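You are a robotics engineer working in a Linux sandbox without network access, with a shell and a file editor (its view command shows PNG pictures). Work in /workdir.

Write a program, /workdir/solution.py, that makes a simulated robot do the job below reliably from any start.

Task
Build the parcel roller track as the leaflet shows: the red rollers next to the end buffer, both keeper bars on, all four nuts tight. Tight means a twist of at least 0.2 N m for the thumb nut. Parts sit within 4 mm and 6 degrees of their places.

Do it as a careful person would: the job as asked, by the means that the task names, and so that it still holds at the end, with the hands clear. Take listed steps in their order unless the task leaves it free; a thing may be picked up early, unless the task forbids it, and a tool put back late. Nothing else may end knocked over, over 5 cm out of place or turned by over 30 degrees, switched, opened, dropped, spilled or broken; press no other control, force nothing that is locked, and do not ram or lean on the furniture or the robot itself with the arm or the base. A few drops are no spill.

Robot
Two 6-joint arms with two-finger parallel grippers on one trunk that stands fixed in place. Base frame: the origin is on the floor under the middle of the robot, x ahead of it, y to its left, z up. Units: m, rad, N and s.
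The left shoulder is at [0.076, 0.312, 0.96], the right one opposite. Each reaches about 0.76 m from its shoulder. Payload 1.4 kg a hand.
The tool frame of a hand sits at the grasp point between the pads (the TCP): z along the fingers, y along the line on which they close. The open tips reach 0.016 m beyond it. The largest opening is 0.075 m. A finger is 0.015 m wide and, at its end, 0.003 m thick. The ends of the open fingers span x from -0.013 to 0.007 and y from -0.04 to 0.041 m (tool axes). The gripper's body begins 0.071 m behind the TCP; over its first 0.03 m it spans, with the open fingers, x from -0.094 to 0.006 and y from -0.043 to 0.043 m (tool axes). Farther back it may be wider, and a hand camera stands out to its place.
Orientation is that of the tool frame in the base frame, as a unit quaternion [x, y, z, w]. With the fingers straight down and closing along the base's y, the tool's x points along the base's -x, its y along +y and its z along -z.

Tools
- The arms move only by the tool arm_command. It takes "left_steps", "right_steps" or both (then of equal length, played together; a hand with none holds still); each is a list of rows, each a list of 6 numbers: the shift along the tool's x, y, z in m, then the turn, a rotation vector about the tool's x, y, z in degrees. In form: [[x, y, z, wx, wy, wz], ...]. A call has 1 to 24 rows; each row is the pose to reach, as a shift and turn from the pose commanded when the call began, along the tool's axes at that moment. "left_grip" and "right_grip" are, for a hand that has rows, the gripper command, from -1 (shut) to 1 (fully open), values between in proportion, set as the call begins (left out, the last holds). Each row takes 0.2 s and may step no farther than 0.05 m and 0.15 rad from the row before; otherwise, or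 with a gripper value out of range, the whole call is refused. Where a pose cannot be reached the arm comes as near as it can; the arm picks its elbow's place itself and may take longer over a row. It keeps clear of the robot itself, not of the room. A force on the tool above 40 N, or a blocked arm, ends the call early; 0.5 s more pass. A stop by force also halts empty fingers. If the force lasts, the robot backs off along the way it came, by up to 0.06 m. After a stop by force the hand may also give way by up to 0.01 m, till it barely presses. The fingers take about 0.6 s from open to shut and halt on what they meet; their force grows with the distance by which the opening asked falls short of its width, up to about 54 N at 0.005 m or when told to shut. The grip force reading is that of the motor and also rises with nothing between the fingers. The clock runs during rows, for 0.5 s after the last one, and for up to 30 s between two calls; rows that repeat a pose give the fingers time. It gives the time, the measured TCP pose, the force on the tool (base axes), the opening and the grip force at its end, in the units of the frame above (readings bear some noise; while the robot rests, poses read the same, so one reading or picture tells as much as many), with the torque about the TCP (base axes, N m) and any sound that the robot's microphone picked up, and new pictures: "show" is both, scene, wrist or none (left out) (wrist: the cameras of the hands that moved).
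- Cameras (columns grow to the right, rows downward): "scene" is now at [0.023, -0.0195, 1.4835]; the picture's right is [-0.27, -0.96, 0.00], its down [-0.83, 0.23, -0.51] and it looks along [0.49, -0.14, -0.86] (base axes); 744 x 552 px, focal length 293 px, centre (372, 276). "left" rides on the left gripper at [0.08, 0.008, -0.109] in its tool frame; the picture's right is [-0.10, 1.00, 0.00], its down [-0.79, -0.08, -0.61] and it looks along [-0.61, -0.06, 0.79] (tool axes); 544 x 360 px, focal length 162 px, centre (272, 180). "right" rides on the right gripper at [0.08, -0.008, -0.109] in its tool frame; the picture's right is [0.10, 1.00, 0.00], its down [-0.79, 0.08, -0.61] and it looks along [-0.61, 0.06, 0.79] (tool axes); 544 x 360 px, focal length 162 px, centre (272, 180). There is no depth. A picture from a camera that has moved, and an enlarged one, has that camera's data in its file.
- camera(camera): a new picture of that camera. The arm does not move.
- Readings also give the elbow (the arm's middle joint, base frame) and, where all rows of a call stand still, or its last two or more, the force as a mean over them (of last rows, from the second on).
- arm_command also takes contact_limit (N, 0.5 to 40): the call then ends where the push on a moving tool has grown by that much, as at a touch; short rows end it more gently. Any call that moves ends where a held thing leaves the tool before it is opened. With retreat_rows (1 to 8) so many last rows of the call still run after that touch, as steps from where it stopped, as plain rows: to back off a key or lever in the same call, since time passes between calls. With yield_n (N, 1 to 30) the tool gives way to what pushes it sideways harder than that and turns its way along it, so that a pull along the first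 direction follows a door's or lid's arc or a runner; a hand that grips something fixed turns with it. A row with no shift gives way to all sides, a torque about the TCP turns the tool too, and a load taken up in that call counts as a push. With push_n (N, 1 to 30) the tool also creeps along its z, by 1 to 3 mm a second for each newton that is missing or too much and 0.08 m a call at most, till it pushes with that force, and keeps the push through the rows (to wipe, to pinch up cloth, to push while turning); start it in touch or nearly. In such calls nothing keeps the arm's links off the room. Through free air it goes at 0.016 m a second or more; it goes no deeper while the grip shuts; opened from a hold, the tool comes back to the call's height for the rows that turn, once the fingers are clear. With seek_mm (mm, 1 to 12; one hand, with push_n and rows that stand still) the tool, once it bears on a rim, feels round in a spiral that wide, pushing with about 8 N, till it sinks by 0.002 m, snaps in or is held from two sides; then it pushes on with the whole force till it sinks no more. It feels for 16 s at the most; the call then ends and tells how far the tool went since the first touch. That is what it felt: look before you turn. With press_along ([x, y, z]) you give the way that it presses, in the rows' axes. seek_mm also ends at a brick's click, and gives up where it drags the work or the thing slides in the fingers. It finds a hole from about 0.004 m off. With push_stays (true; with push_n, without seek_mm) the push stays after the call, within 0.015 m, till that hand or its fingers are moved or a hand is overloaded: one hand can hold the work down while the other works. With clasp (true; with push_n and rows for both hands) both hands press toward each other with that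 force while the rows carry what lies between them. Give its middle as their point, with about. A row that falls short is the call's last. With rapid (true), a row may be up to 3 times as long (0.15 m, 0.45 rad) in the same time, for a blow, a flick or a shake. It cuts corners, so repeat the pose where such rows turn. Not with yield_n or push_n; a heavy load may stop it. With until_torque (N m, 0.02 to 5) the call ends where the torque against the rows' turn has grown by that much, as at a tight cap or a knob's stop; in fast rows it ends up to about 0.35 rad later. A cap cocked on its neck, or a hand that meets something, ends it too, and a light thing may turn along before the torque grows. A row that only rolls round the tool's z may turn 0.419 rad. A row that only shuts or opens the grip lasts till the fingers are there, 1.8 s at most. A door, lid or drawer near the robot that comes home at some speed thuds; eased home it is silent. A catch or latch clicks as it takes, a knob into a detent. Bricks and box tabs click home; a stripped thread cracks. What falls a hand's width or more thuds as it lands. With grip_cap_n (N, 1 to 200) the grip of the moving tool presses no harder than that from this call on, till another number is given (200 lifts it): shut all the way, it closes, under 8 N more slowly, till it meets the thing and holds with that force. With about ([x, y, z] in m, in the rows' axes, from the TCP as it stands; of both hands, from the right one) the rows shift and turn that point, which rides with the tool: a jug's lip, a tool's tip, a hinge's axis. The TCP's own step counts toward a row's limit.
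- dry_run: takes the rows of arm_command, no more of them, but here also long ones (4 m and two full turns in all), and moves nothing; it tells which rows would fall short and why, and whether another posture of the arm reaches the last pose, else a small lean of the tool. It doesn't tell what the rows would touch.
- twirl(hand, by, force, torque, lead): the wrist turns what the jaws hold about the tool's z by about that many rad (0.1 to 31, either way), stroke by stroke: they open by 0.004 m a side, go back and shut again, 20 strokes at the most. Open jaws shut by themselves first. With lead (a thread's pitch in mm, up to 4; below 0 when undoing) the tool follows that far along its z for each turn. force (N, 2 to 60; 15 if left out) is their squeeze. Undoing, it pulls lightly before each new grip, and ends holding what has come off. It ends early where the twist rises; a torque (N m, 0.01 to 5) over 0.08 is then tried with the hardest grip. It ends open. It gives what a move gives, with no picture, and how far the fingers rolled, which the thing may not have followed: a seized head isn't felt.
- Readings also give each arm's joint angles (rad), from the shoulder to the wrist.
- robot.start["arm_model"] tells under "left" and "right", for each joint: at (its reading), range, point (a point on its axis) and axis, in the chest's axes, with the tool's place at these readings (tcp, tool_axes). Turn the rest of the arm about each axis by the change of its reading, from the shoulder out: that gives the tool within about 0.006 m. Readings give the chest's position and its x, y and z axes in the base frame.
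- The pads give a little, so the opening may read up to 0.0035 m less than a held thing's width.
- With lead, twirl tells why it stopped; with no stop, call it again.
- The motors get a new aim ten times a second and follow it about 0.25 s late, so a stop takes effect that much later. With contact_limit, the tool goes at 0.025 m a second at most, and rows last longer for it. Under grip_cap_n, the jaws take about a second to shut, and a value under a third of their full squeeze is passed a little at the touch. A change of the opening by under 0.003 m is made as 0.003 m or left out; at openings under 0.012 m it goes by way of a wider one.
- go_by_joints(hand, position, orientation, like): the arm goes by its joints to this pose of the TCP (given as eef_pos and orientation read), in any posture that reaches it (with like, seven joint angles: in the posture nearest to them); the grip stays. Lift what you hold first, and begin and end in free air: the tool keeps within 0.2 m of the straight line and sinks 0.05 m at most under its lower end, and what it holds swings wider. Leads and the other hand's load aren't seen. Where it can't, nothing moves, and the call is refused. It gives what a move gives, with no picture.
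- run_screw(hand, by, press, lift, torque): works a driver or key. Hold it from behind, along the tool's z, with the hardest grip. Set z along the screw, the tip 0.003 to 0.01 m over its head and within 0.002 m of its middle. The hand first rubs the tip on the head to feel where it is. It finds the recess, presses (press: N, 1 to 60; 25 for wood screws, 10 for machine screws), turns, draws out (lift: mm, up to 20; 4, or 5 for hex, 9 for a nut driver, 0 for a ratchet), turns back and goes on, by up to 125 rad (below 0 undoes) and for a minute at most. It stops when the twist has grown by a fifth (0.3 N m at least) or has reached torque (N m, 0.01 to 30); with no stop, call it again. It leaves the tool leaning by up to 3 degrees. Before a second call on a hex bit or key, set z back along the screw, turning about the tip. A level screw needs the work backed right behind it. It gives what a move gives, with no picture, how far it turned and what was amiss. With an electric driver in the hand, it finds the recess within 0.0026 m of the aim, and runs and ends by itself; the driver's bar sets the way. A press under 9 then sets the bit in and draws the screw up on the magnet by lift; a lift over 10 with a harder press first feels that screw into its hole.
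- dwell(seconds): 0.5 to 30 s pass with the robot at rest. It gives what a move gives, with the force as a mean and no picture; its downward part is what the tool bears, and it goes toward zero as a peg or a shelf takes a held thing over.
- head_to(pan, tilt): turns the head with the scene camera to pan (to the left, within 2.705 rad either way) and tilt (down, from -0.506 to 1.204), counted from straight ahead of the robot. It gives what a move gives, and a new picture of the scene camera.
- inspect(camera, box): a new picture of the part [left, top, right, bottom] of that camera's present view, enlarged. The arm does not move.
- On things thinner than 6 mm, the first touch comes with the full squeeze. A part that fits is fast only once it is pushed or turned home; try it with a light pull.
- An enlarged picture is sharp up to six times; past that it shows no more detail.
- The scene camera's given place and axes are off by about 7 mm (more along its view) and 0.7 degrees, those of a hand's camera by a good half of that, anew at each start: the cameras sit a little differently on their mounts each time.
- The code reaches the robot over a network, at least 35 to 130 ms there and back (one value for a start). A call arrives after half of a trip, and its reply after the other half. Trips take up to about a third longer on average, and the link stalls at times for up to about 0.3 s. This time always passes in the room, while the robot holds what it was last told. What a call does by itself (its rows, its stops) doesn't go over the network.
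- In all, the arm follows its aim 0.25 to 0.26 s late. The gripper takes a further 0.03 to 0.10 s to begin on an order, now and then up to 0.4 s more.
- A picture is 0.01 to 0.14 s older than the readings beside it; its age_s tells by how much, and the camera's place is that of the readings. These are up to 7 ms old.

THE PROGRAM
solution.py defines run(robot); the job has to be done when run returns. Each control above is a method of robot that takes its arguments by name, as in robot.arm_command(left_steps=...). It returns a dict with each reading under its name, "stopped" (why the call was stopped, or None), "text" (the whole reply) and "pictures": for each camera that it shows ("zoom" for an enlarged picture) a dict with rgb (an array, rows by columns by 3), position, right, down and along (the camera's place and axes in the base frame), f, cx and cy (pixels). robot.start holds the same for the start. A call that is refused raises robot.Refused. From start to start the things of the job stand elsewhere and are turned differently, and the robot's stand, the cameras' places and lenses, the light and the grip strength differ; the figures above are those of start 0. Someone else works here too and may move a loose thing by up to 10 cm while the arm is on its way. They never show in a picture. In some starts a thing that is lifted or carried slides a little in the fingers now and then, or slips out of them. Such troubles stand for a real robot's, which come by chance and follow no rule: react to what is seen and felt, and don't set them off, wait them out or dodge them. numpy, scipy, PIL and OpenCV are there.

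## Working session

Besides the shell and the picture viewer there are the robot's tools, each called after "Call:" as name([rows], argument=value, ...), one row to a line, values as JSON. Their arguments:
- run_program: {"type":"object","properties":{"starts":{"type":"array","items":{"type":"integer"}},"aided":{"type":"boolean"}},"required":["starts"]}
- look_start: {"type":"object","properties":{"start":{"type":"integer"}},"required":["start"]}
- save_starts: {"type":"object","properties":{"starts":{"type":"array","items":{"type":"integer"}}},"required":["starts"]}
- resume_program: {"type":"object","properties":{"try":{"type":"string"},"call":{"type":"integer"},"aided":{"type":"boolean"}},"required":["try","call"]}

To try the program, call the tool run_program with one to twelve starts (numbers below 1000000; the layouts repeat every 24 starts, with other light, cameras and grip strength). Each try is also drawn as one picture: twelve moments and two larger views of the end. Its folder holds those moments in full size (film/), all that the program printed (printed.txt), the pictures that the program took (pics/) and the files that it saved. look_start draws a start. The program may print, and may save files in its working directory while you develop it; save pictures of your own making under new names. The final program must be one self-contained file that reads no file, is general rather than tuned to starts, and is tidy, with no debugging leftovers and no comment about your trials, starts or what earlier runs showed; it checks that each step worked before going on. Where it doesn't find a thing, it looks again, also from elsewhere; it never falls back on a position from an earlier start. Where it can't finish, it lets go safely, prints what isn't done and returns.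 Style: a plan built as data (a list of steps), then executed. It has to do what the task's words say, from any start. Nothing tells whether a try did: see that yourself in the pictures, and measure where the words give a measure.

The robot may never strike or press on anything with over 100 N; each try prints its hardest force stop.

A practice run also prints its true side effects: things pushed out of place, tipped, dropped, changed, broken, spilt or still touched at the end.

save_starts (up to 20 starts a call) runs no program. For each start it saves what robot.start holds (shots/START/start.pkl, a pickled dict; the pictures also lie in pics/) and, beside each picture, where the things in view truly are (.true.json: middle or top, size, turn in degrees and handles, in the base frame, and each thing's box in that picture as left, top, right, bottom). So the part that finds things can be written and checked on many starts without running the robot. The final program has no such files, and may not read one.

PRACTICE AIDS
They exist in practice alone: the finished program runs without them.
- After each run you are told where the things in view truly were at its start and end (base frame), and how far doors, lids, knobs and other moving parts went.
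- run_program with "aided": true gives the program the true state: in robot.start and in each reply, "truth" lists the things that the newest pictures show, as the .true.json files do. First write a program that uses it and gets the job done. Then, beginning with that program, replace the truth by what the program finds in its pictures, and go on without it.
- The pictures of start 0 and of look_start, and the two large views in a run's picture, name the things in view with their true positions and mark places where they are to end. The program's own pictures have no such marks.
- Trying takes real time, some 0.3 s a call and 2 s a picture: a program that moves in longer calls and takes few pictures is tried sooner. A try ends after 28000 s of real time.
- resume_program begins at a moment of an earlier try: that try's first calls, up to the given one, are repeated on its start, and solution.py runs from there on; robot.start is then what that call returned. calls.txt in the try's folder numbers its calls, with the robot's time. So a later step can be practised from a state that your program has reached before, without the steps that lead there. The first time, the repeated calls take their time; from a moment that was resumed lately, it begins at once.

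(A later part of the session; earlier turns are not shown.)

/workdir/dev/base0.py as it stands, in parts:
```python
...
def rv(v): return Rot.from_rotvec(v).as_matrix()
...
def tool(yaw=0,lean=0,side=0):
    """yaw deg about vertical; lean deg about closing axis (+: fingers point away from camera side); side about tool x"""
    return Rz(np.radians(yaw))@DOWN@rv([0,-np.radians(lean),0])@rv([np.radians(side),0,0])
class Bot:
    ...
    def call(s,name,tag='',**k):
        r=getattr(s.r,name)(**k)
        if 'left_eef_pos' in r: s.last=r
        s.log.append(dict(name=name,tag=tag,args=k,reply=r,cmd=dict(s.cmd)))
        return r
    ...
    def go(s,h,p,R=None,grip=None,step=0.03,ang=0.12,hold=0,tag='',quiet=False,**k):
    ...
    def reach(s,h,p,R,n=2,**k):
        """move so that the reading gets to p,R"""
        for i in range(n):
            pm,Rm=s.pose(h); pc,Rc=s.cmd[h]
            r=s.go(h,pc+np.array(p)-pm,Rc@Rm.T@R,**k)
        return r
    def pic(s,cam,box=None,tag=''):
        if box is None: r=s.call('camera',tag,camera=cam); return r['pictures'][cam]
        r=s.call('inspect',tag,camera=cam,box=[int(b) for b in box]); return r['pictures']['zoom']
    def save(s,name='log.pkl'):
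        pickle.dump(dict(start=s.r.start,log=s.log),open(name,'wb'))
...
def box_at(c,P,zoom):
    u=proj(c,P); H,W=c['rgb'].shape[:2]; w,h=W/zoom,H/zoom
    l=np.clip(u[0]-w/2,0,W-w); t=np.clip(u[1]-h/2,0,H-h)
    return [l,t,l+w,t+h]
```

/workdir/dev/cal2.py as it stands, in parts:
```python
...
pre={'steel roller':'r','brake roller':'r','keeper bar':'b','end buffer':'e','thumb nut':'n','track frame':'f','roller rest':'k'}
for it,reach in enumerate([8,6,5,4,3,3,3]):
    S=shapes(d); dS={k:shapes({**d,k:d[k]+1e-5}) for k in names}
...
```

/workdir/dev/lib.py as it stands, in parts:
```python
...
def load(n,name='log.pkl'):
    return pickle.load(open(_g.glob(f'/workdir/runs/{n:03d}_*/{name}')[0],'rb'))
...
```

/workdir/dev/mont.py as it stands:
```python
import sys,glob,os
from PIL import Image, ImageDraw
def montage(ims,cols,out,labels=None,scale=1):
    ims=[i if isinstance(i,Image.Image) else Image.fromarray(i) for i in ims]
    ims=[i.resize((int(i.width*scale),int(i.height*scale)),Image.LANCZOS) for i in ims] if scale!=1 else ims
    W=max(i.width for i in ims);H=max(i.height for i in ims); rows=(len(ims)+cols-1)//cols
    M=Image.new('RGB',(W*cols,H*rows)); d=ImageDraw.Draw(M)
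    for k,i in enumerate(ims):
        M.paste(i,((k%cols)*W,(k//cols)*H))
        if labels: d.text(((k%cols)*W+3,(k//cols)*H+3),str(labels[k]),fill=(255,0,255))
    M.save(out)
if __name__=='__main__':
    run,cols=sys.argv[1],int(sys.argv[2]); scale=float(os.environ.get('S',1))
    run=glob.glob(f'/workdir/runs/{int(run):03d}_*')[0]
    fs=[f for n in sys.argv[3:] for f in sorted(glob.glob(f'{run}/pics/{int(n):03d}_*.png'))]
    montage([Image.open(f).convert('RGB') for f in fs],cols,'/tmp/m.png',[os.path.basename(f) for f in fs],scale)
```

View /tmp/m.png

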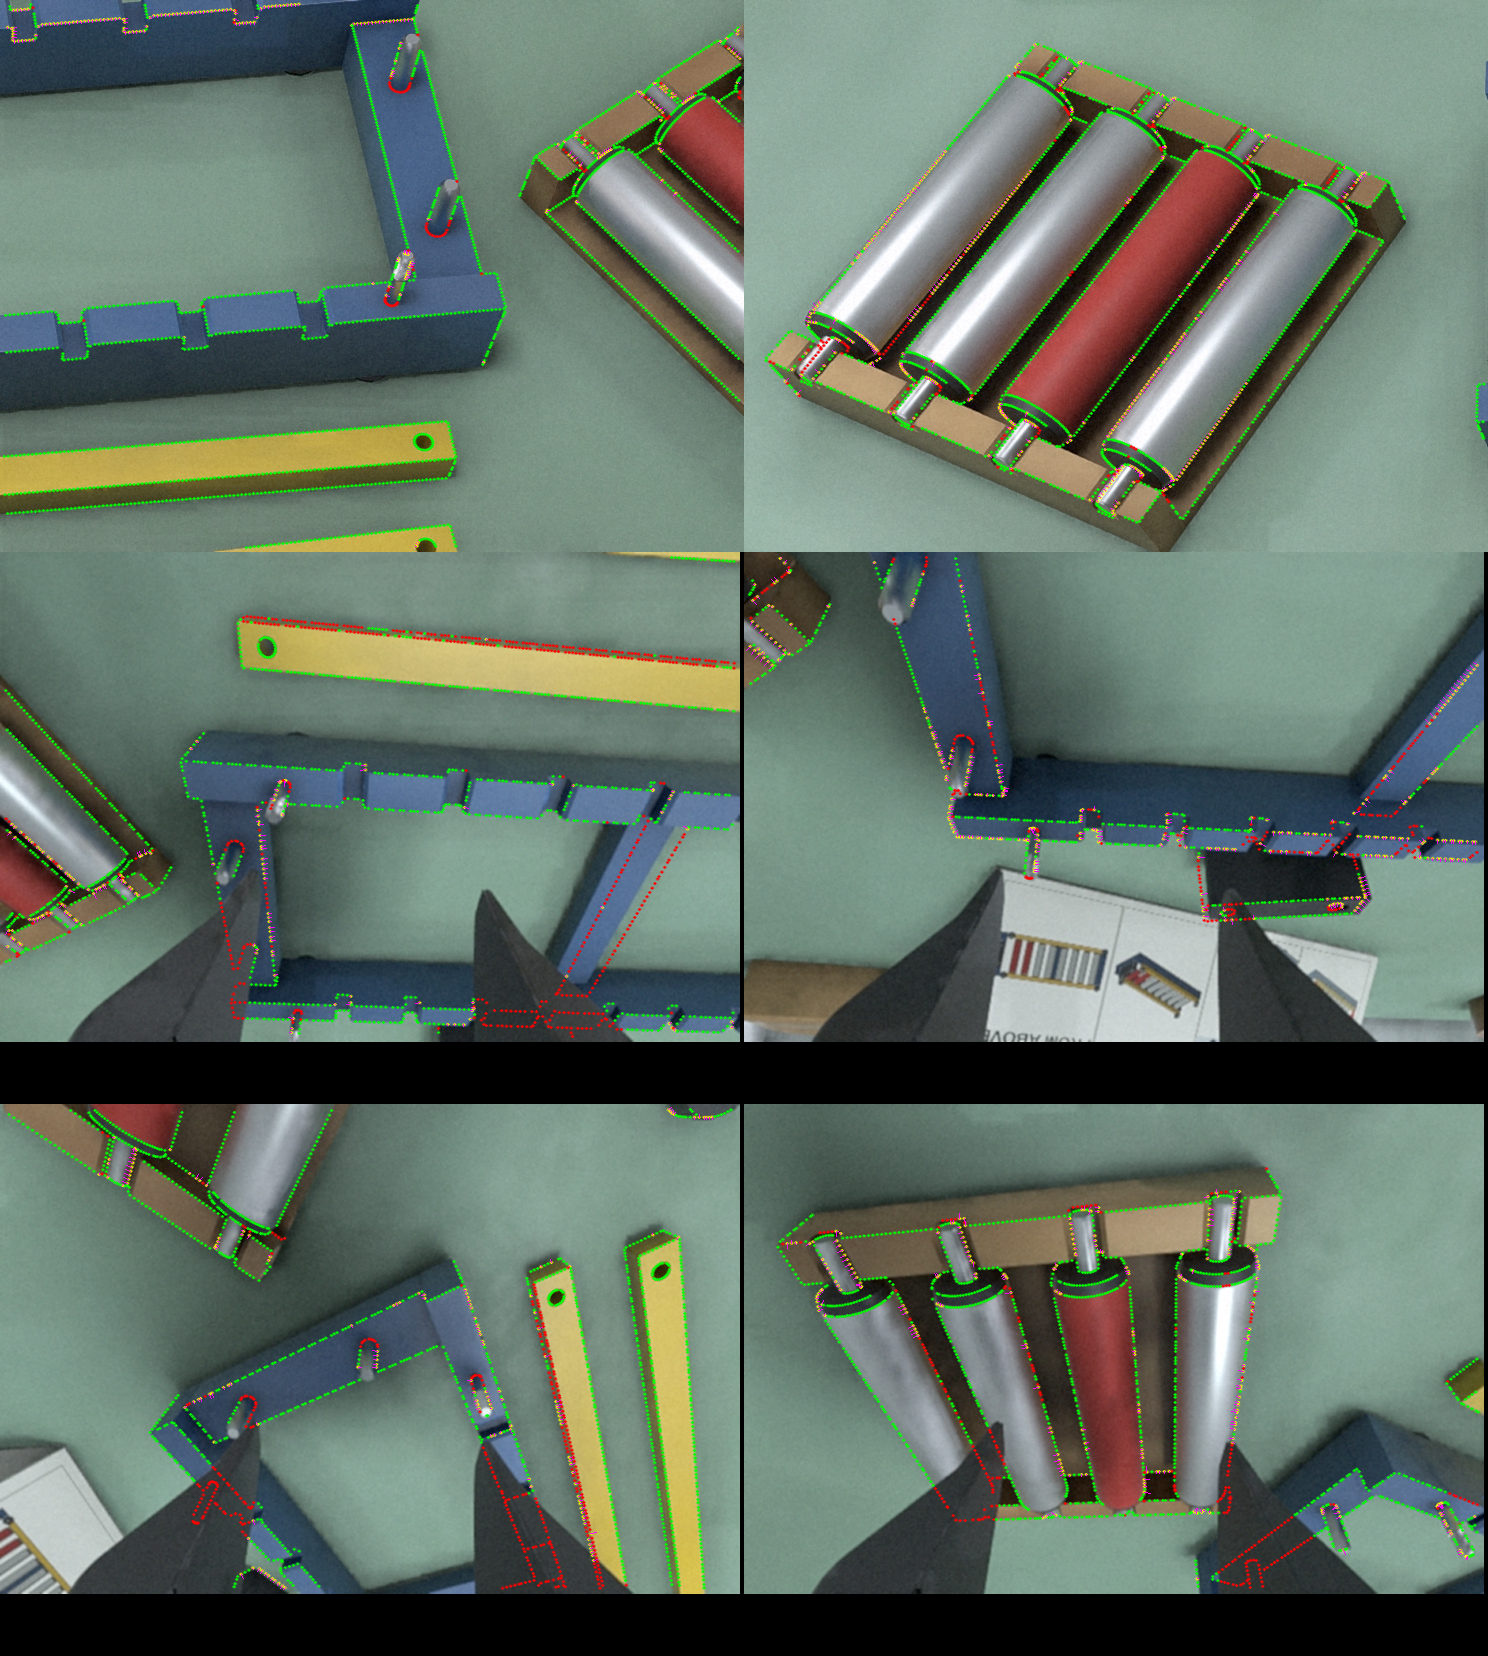

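```bash
cd /workdir/dev; sed -i "s/^d=dict(D0); d.update(.*/d=dict(D0); d.update(f_rail_in=67,f_out=83,f_top=44,f_floor=35.3,f_ctop=29,f_pintop=55,f_stud0=-202,f_stud1=172.5,f_studv=75,b_hole=187,f_slot0=-172,n_z0=2,f_bot=4,f_c1a=-11,f_c1b=13,f_c2b=214,r_tube=61,r_cap=64.5,r_capr=12.7,r_z=24.3,k_sw=10,k_top=27.6)/; s/^FIX=.*/FIX=['f_bot','b_half','r_end','n_top','f_pitch','b_h']/; s/\[8,6,5,4,3,3,3\]/[8,6,6,5,4,3,3,3]/" cal2.py; python3 cal2.py | tail -10
```

```text
7 24827 0.2540731855434043
{'f_rail_in': (67.01, 0.02), 'f_top': (44.91, 0.08), 'f_slot0': (-171.51, 0.04), 'f_sw': (9.11, 0.05), 'f_floor': (35.83, 0.08), 'f_bx': (1.82, 0.13), 'f_bz': (2.05, 0.1), 'f_stud0': (-201.03, 0.08), 'f_stud1': (173.3, 0.07), 'f_studv': (75.04, 0.07), 'f_studtop': (74.12, 0.13), 'f_studr': (2.86, 0.04), 'f_c0a': (-211.3, 0.06), 'f_c0b': (-186.39, 0.05), 'f_c1a': (-13.12, 0.16), 'f_c1b': (10.21, 0.16), 'f_c2a': (188.35, 0.05), 'f_c2b': (213.92, 0.05), 'f_ctop': (29.95, 0.09), 'f_pinu': (201.25, 0.06), 'f_pinv': (35.0, 0.08), 'f_pinr': (3.98, 0.04), 'f_pintop': (57.57, 0.29), 'f_half': (214.0, 0.04), 'f_out': (83.01, 0.03), 'r_tube': (61.2, 0.02), 'r_cap': (64.58, 0.02), 'r_capr': (12.73, 0.04), 'r_axr': (3.7, 0.03), 'r_r': (14.15, 0.01), 'r_z': (24.72, 0.1), 'k_half': (84.0, 0.05), 'k_out': (82.98, 0.02), 'k_in': (68.91, 0.03), 'k_top': (27.9, 0.11), 'k_floor': (20.58, 0.27), 'k_base': (5.73, 0.12), 'k_sw': (11.42, 0.09), 'k_bx': (2.39, 0.48), 'k_bz': (0.75, 0.08), 'b_hole': (187.16, 0.05), 'b_hr': (3.49, 0.03), 'b_w': (7.94, 0.01), 'e_hole': (35.03, 0.06), 'e_hr': (4.53, 0.05), 'n_r': (13.35, 0.04), 'n_z0': (0.62, 0.24), 'n_hr': (3.16, 0.07)}
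[-0.6336 -8.0274 10.7895 -0.1304 -0.3124  0.127 ]
[-8.5048  1.4946 -1.9725  1.3803 -3.1081 -1.7409]
[-8.129   1.8161 -0.2287  1.9676 -2.9376 -1.0972]
[-10.9324  -0.2896   0.2141   1.066   -3.1917  -1.6148]
[-9.1458  5.2169  1.822   2.6512 -2.2865 -0.8353]
[-8.3248 -1.6959  0.7005  0.3133 -3.1468 -1.2637]
[-7.9549 -0.0707 -1.4538  0.2956 -3.382  -1.6179]
steel roller [0.5805 0.3665 0.7647] -120.17; steel roller [0.5579 0.3276 0.7647] -120.11; steel roller [0.5127 0.2496 0.7647] -120.06; steel roller [ 0.4674 -0.3662  0.7647] -60.43; steel roller [ 0.5119 -0.4446  0.7647] -60.33; steel roller [ 0.5341 -0.4837  0.7647] -60.32; brake roller [0.5354 0.2886 0.7647] -120.08; brake roller [ 0.4897 -0.4054  0.7647] -60.37; keeper bar [ 0.3672 -0.0475  0.748 ] -88.71; keeper bar [ 0.4169 -0.0557  0.748 ] -90.66; end buffer [ 0.6744 -0.0749  0.765 ] -169.62; thumb nut [0.3626 0.1908 0.749 ] 156.0; thumb nut [0.3617 0.27   0.749 ] 88.0; thumb nut [ 0.3478 -0.2959  0.749 ] 71.0; thumb nut [ 0.3496 -0.3946  0.749 ] -159.0; track frame [ 0.535 -0.062  0.74 ] -90.0; roller rest [ 0.5003 -0.424   0.74  ] -60.43; roller rest [0.5463 0.3072 0.74  ] -120.1; 
```

View /tmp/m.png

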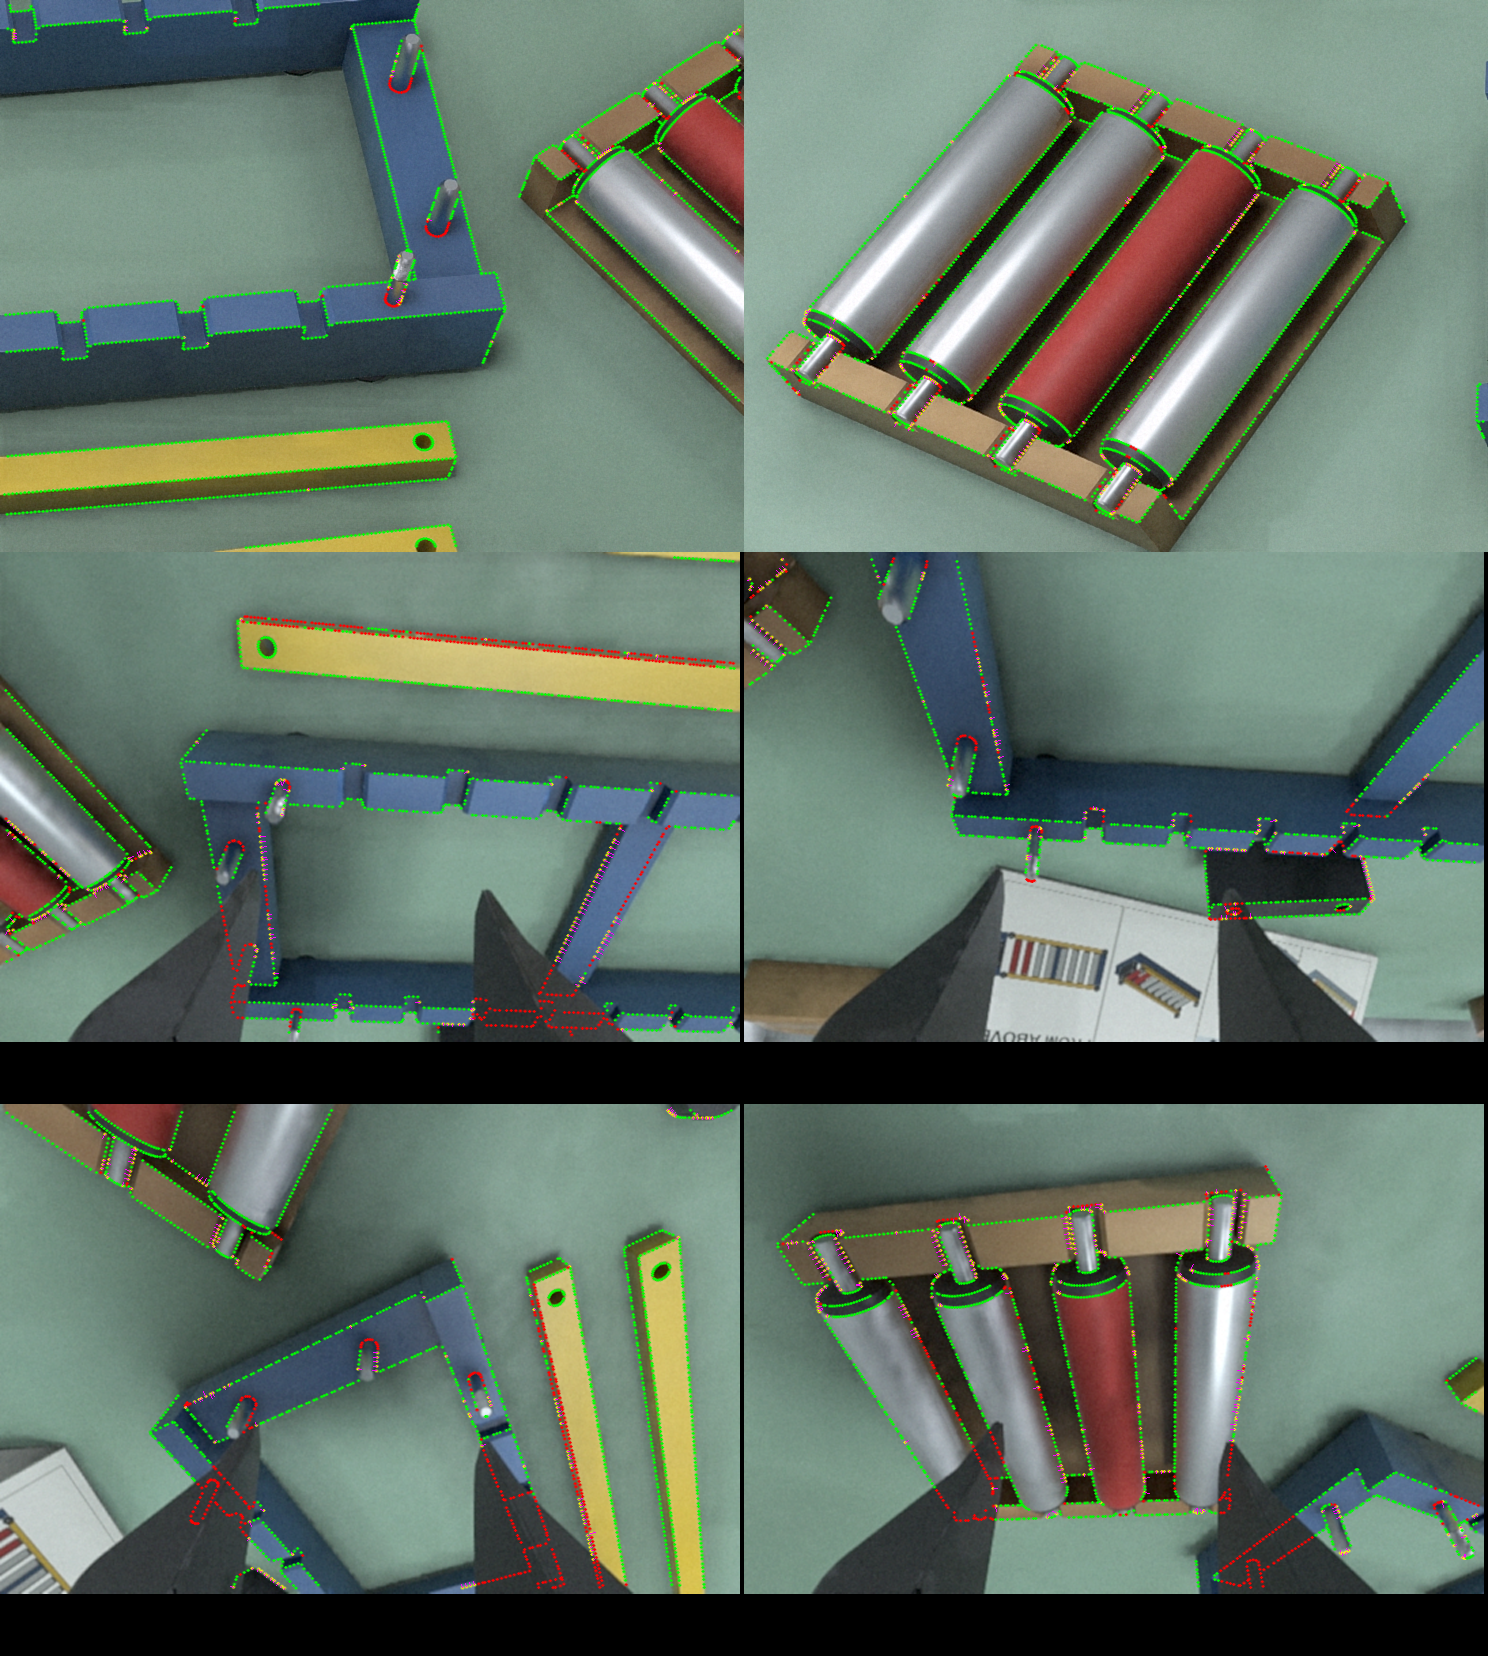

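```bash
cd /workdir/dev; cat > e2.py <<'EOF'
def run(robot):
    b=Bot(robot)
    try:
        rng=np.random.default_rng(0)
        b.go('right',[0.25,-0.38,0.96],tool(),tag='aside')
        b.go('left',[0.25,0.38,0.96],tool(),tag='aside')
        sc=b.pic('scene',tag='scene'); b.pic('scene',box_at(sc,[0.52,-0.06,0.76],1.7),tag='scene2')
        for h,s in (('right',-1),('left',1)):
            for (x,y,z,yaw,lean) in ((0.40,0.35,0.86,0,0),(0.52,0.35,0.86,0,20),(0.6,0.38,0.86,-20,30),(0.45,0.2,0.86,60,0),(0.45,0.15,0.86,90,10),(0.38,0.1,0.88,90,0),(0.45,0.2,0.86,-60,0),(0.52,0.05,0.87,0,25),(0.42,0.2,0.9,0,0),(0.42,0.2,0.86,0,0),(0.42,0.2,0.83,0,0)):
                b.go(h,[x,s*y,z],tool(-s*yaw,lean),tag='view',quiet=True); b.pic(h,tag='err')
            p=b.cmd[h][0].copy()
            for d in ([0,3,0],[0,6,0],[0,3,0],[0,0,0],[3,0,0],[6,0,0],[3,0,0],[0,0,0],[0,0,3],[0,0,6],[0,0,0]):
                b.go(h,p+np.array(d)/1000,tag='small',quiet=True); b.pic(h,tag='err')
            b.go(h,[0.35,s*0.3,0.95],tool(),tag='aside')
            if h=='right':
                for yaw,lean,side in ((90,80,0),(90,80,0)):
                    pass
                R=tool(60,85); b.go(h,[0.33,-0.05,1.15],R,tag='show',grip=0); sc=b.pic('scene',box_at(sc,b.cmd[h][0]-0.06*R[:,2],2.5),tag='grip') and sc
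                R=R@rv([0,0,np.pi/2]); b.go(h,[0.33,-0.05,1.15],R,tag='show'); b.pic('scene',box_at(sc,b.cmd[h][0]-0.06*R[:,2],2.5),tag='grip')
                b.go(h,[0.33,-0.05,1.15],tool(60,85),tag='show');b.go(h,[0.35,s*0.3,0.95],tool(),tag='aside',grip=1)
            b.go(h,[0.25,s*0.38,0.96],tool(),tag='aside')
        # push the frame's right end along +y with shut fingers
        h='right'
        b.go(h,[0.47,-0.3,0.86],tool(0,0),grip=-1,tag='over')
        b.reach(h,[0.475,-0.297,0.785],tool(0,0),tag='down',contact_limit=8); b.pic(h)
        b.call('dwell',seconds=0.5)
        for k in range(14):
            b.go(h,b.cmd[h][0]+[0,0.003,0],hold=2,tag='push')
        b.pic(h)
        b.go(h,b.cmd[h][0]+[0,-0.02,0.0],tag='back')
        b.go(h,b.cmd[h][0]+[0,0,0.1],tag='up')
        b.go(h,[0.25,-0.38,0.96],tool(),tag='aside'); b.pic('scene',box_at(sc,[0.52,-0.06,0.76],1.7),tag='scene3')
    finally:
        b.save()
EOF
cat base0.py e2.py > ../solution.py
```

```text
(no output)
```

Call:
run_program(starts=[2], aided=true)

```text
start 2: the program ran to its end; ended at 118 s after 126 calls; force stops 0; side effects: none; picture: runs/005_start2/film.png
truly, at the start (base frame, m): steel roller middle [0.58, 0.366, 0.765], turned -120.0 degrees; steel roller middle [0.558, 0.327, 0.765], turned -120.0 degrees; steel roller middle [0.513, 0.249, 0.765], turned -120.0 degrees; steel roller middle [0.467, -0.366, 0.765], turned -60.0 degrees; steel roller middle [0.512, -0.444, 0.765], turned -60.0 degrees; steel roller middle [0.534, -0.483, 0.765], turned -60.0 degrees; brake roller middle [0.535, 0.288, 0.765], turned -120.0 degrees; brake roller middle [0.49, -0.405, 0.765], turned -60.0 degrees; keeper bar middle [0.367, -0.047, 0.748],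 turned -89.0 degrees; keeper bar middle [0.417, -0.056, 0.748], turned -91.0 degrees; end buffer middle [0.674, -0.075, 0.765], turned -170.0 degrees; thumb nut middle [0.363, 0.191, 0.749], turned 156.0 degrees; thumb nut middle [0.362, 0.27, 0.749], turned 88.0 degrees; thumb nut middle [0.348, -0.295, 0.749], turned 71.0 degrees; thumb nut middle [0.35, -0.393, 0.749], turned -159.0 degrees; track frame middle [0.535, -0.062, 0.777], turned -90.0 degrees
truly, at the end (base frame, m): steel roller middle [0.58, 0.366, 0.765], turned -120.0 degrees; steel roller middle [0.558, 0.327, 0.765], turned -120.0 degrees; steel roller middle [0.513, 0.249, 0.765], turned -120.0 degrees; steel roller middle [0.467, -0.366, 0.765], turned -60.0 degrees; steel roller middle [0.512, -0.444, 0.765], turned -60.0 degrees; steel roller middle [0.534, -0.483, 0.765], turned -60.0 degrees; brake roller middle [0.535, 0.288, 0.765], turned -120.0 degrees; brake roller middle [0.49, -0.405, 0.765], turned -60.0 degrees; keeper bar middle [0.367, -0.047, 0.748], turned -89.0 degrees; keeper bar middle [0.417, -0.056, 0.748], turned -91.0 degrees; end buffer middle [0.674, -0.075, 0.765], turned -170.0 degrees; thumb nut middle [0.363, 0.191, 0.749], turned 156.0 degrees; thumb nut middle [0.362, 0.27, 0.749], turned 88.0 degrees; thumb nut middle [0.348, -0.295, 0.749], turned 71.0 degrees; thumb nut middle [0.35, -0.393, 0.749], turned -159.0 degrees; roller rest middle [0.5, -0.424, 0.754], turned -60.0 degrees
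=None
104.3 push right p=[ 0.4736 -0.2811  0.7836] err_mm=[ 0.  -0.7  1.1] err_deg=[ 0.23 -0.   -0.  ] F=[-1.2, -0.4, 0.1] T=[0.02, 0.03, -0.01] open=0.0 ff=40.2 q=[0.042 0.902 1.314 0.927 1.573 0.044] stop=None
105.5 push right p=[ 0.4739 -0.2802  0.7834] err_mm=[ 0.3 -2.8  0.9] err_deg=[ 0.11 -0.   -0.  ] F=[-0.2, -0.4, 0.7] T=[0.03, 0.07, -0.02] open=0.0 ff=40.9 q=[0.044 0.902 1.314 0.927 1.574 0.045] stop=None
106.7 push right p=[ 0.474  -0.28    0.7835] err_mm=[ 0.4 -5.6  1. ] err_deg=[-0.11  0.   -0.  ] F=[-1.9, -1.5, -0.4] T=[0.04, -0.06, 0.03] open=0.0 ff=41.0 q=[0.047 0.902 1.314 0.927 1.58  0.049] stop=None
107.8 push right p=[ 0.4739 -0.2798  0.7836] err_mm=[ 0.3 -8.4  1.1] err_deg=[-0.8  -0.11 -0.11] F=[-0.9, -2.6, 0.8] T=[0.05, -0.02, 0.03] open=0.0 ff=40.6 q=[0.051 0.902 1.314 0.927 1.59  0.054] stop=None
109.0 push right p=[ 0.4739 -0.2796  0.7836] err_mm=[  0.3 -11.2   1.1] err_deg=[-1.26 -0.11  0.  ] F=[-1.6, -2.6, -0.4] T=[0.1, -0.03, 0.06] open=0.0 ff=40.6 q=[0.056 0.904 1.312 0.929 1.599 0.058] stop=None
110.2 push right p=[ 0.474  -0.2794  0.7838] err_mm=[  0.4 -14.    1.3] err_deg=[-1.72 -0.11  0.  ] F=[-2.3, -2.9, -0.2] T=[0.09, -0.04, 0.02] open=0.0 ff=40.7 q=[0.058 0.904 1.311 0.93  1.606 0.059] stop=None
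111.3 push right p=[ 0.4741 -0.2793  0.7839] err_mm=[  0.5 -16.9   1.4] err_deg=[-2.18 -0.11 -0.11] F=[-1.2, -3.4, -0.1] T=[0.1, -0.05, 0.03] open=0.0 ff=40.7 q=[0.061 0.906 1.309 0.932 1.614 0.065] stop=None
112.5 push right p=[ 0.4741 -0.2791  0.7841] err_mm=[  0.5 -19.7   1.6] err_deg=[-2.64 -0.11 -0.11] F=[-1.9, -4.4, -1.0] T=[0.12, -0.07, 0.01] open=0.0 ff=40.8 q=[0.065 0.906 1.309 0.934 1.623 0.068] stop=None
113.7 push right p=[ 0.4741 -0.279   0.7841] err_mm=[  0.5 -22.6   1.6] err_deg=[-3.21 -0.23  0.01] F=[-1.6, -5.2, 0.8] T=[0.1, -0.04, 0.07] open=0.0 ff=40.9 q=[0.068 0.906 1.309 0.932 1.632 0.072] stop=None
114.5 back right p=[ 0.4745 -0.2816  0.7836] err_mm=[ 0.9 -5.2  1.1] err_deg=[-2.18 -0.23  0.35] F=[-0.1, 0.2, 0.4] T=[-0.11, 0.06, 0.0] open=0.0 ff=41.3 q=[0.056 0.906 1.311 0.927 1.614 0.052] stop=None
115.9 up right p=[ 0.4703 -0.2798  0.8759] err_mm=[-3.3 -3.4 -6.6] err_deg=[-1.26  0.23  0.23] F=[0.4, -0.2, -0.9] T=[-0.06, -0.05, 0.03] open=0.0 ff=40.3 q=[0.054 0.787 1.147 1.218 1.597 0.052] stop=None
118.3 aside right p=[ 0.2523 -0.3802  0.9603] err_mm=[ 2.3 -0.2  0.3] err_deg=[-0.92  0.   -0.34] F=[2.5, -0.1, 1.7] T=[-0.04, -0.03, -0.02] open=0.0 ff=40.5 q=[-0.318 -0.086  1.986  1.236  1.587 -0.312] stop=None
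```

```bash
cd /workdir/dev; ls ../runs/005_start2/pics | grep -E 'zoom|scene' | grep png | tr '\n' ' '; ls ../runs/005_start2/pics | grep png | tail -4; grep -E 'over|down|push' ../runs/005_start2/printed.txt | cut -c1-150 | head -8; python3 - <<'EOF'
from lib import *
L=load(5)
ims=[e['reply']['pictures'][k]['rgb'] for e in L['log'] if e['tag'] in('scene','scene2','grip') for k in e['reply'].get('pictures',{})]
montage(ims,2,'/tmp/m.png')
EOF
```

```text
000_scene.png 003_scene.png 004_zoom.png 058_zoom.png 060_zoom.png 145_zoom.png 113_left.png
121_right.png
140_right.png
145_zoom.png
91.6 over right p=[ 0.4708 -0.2998  0.8609] err_mm=[0.8 0.2 0.9] err_deg=[ 0.34 -0.46  0.11] F=[-6.6, -0.6, -0.6] T=[0.02, 0.06, 0.0] open=0.0 ff=40.9
95.2 down right p=[ 0.4756 -0.2958  0.7866] err_mm=[1.4 1.4 2.5] err_deg=[ 0.34 -0.23  0.11] F=[-0.9, -0.3, 1.4] T=[0.03, 0.03, 0.02] open=0.0 ff=40.9
96.2 down right p=[ 0.4754 -0.2962  0.7849] err_mm=[1.8 2.2 2.4] err_deg=[ 0.11 -0.23  0.11] F=[3.6, -0.1, -0.7] T=[0.08, 0.04, 0.02] open=0.0 ff=41.0
98.5 push right p=[ 0.4743 -0.2948  0.7836] err_mm=[0.7 0.6 1.1] err_deg=[ 0.23 -0.11 -0.  ] F=[0.8, -0.5, 0.0] T=[-0.01, -0.01, 0.0] open=0.0 ff=40.5
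99.6 push right p=[ 0.4739 -0.2924  0.7835] err_mm=[ 0.3 -0.   1. ] err_deg=[ 0.23 -0.   -0.  ] F=[0.6, -0.2, 0.3] T=[0.03, 0.0, -0.02] open=0.0 ff=41
100.8 push right p=[ 0.4739 -0.2894  0.7833] err_mm=[ 0.3 -0.   0.8] err_deg=[ 0.23 -0.   -0.  ] F=[-0.2, -0.3, -1.1] T=[-0.01, 0.01, 0.01] open=0.0 f
102.0 push right p=[ 0.474  -0.2864  0.7835] err_mm=[ 0.4 -0.   1. ] err_deg=[ 0.23 -0.   -0.  ] F=[-0.8, 0.1, 0.7] T=[0.01, 0.01, 0.01] open=0.0 ff=4
103.1 push right p=[ 0.4737 -0.284   0.7836] err_mm=[ 0.1 -0.6  1.1] err_deg=[ 0.23 -0.   -0.  ] F=[-0.3, 0.0, 0.6] T=[0.02, 0.01, -0.01] open=0.0 ff=
```

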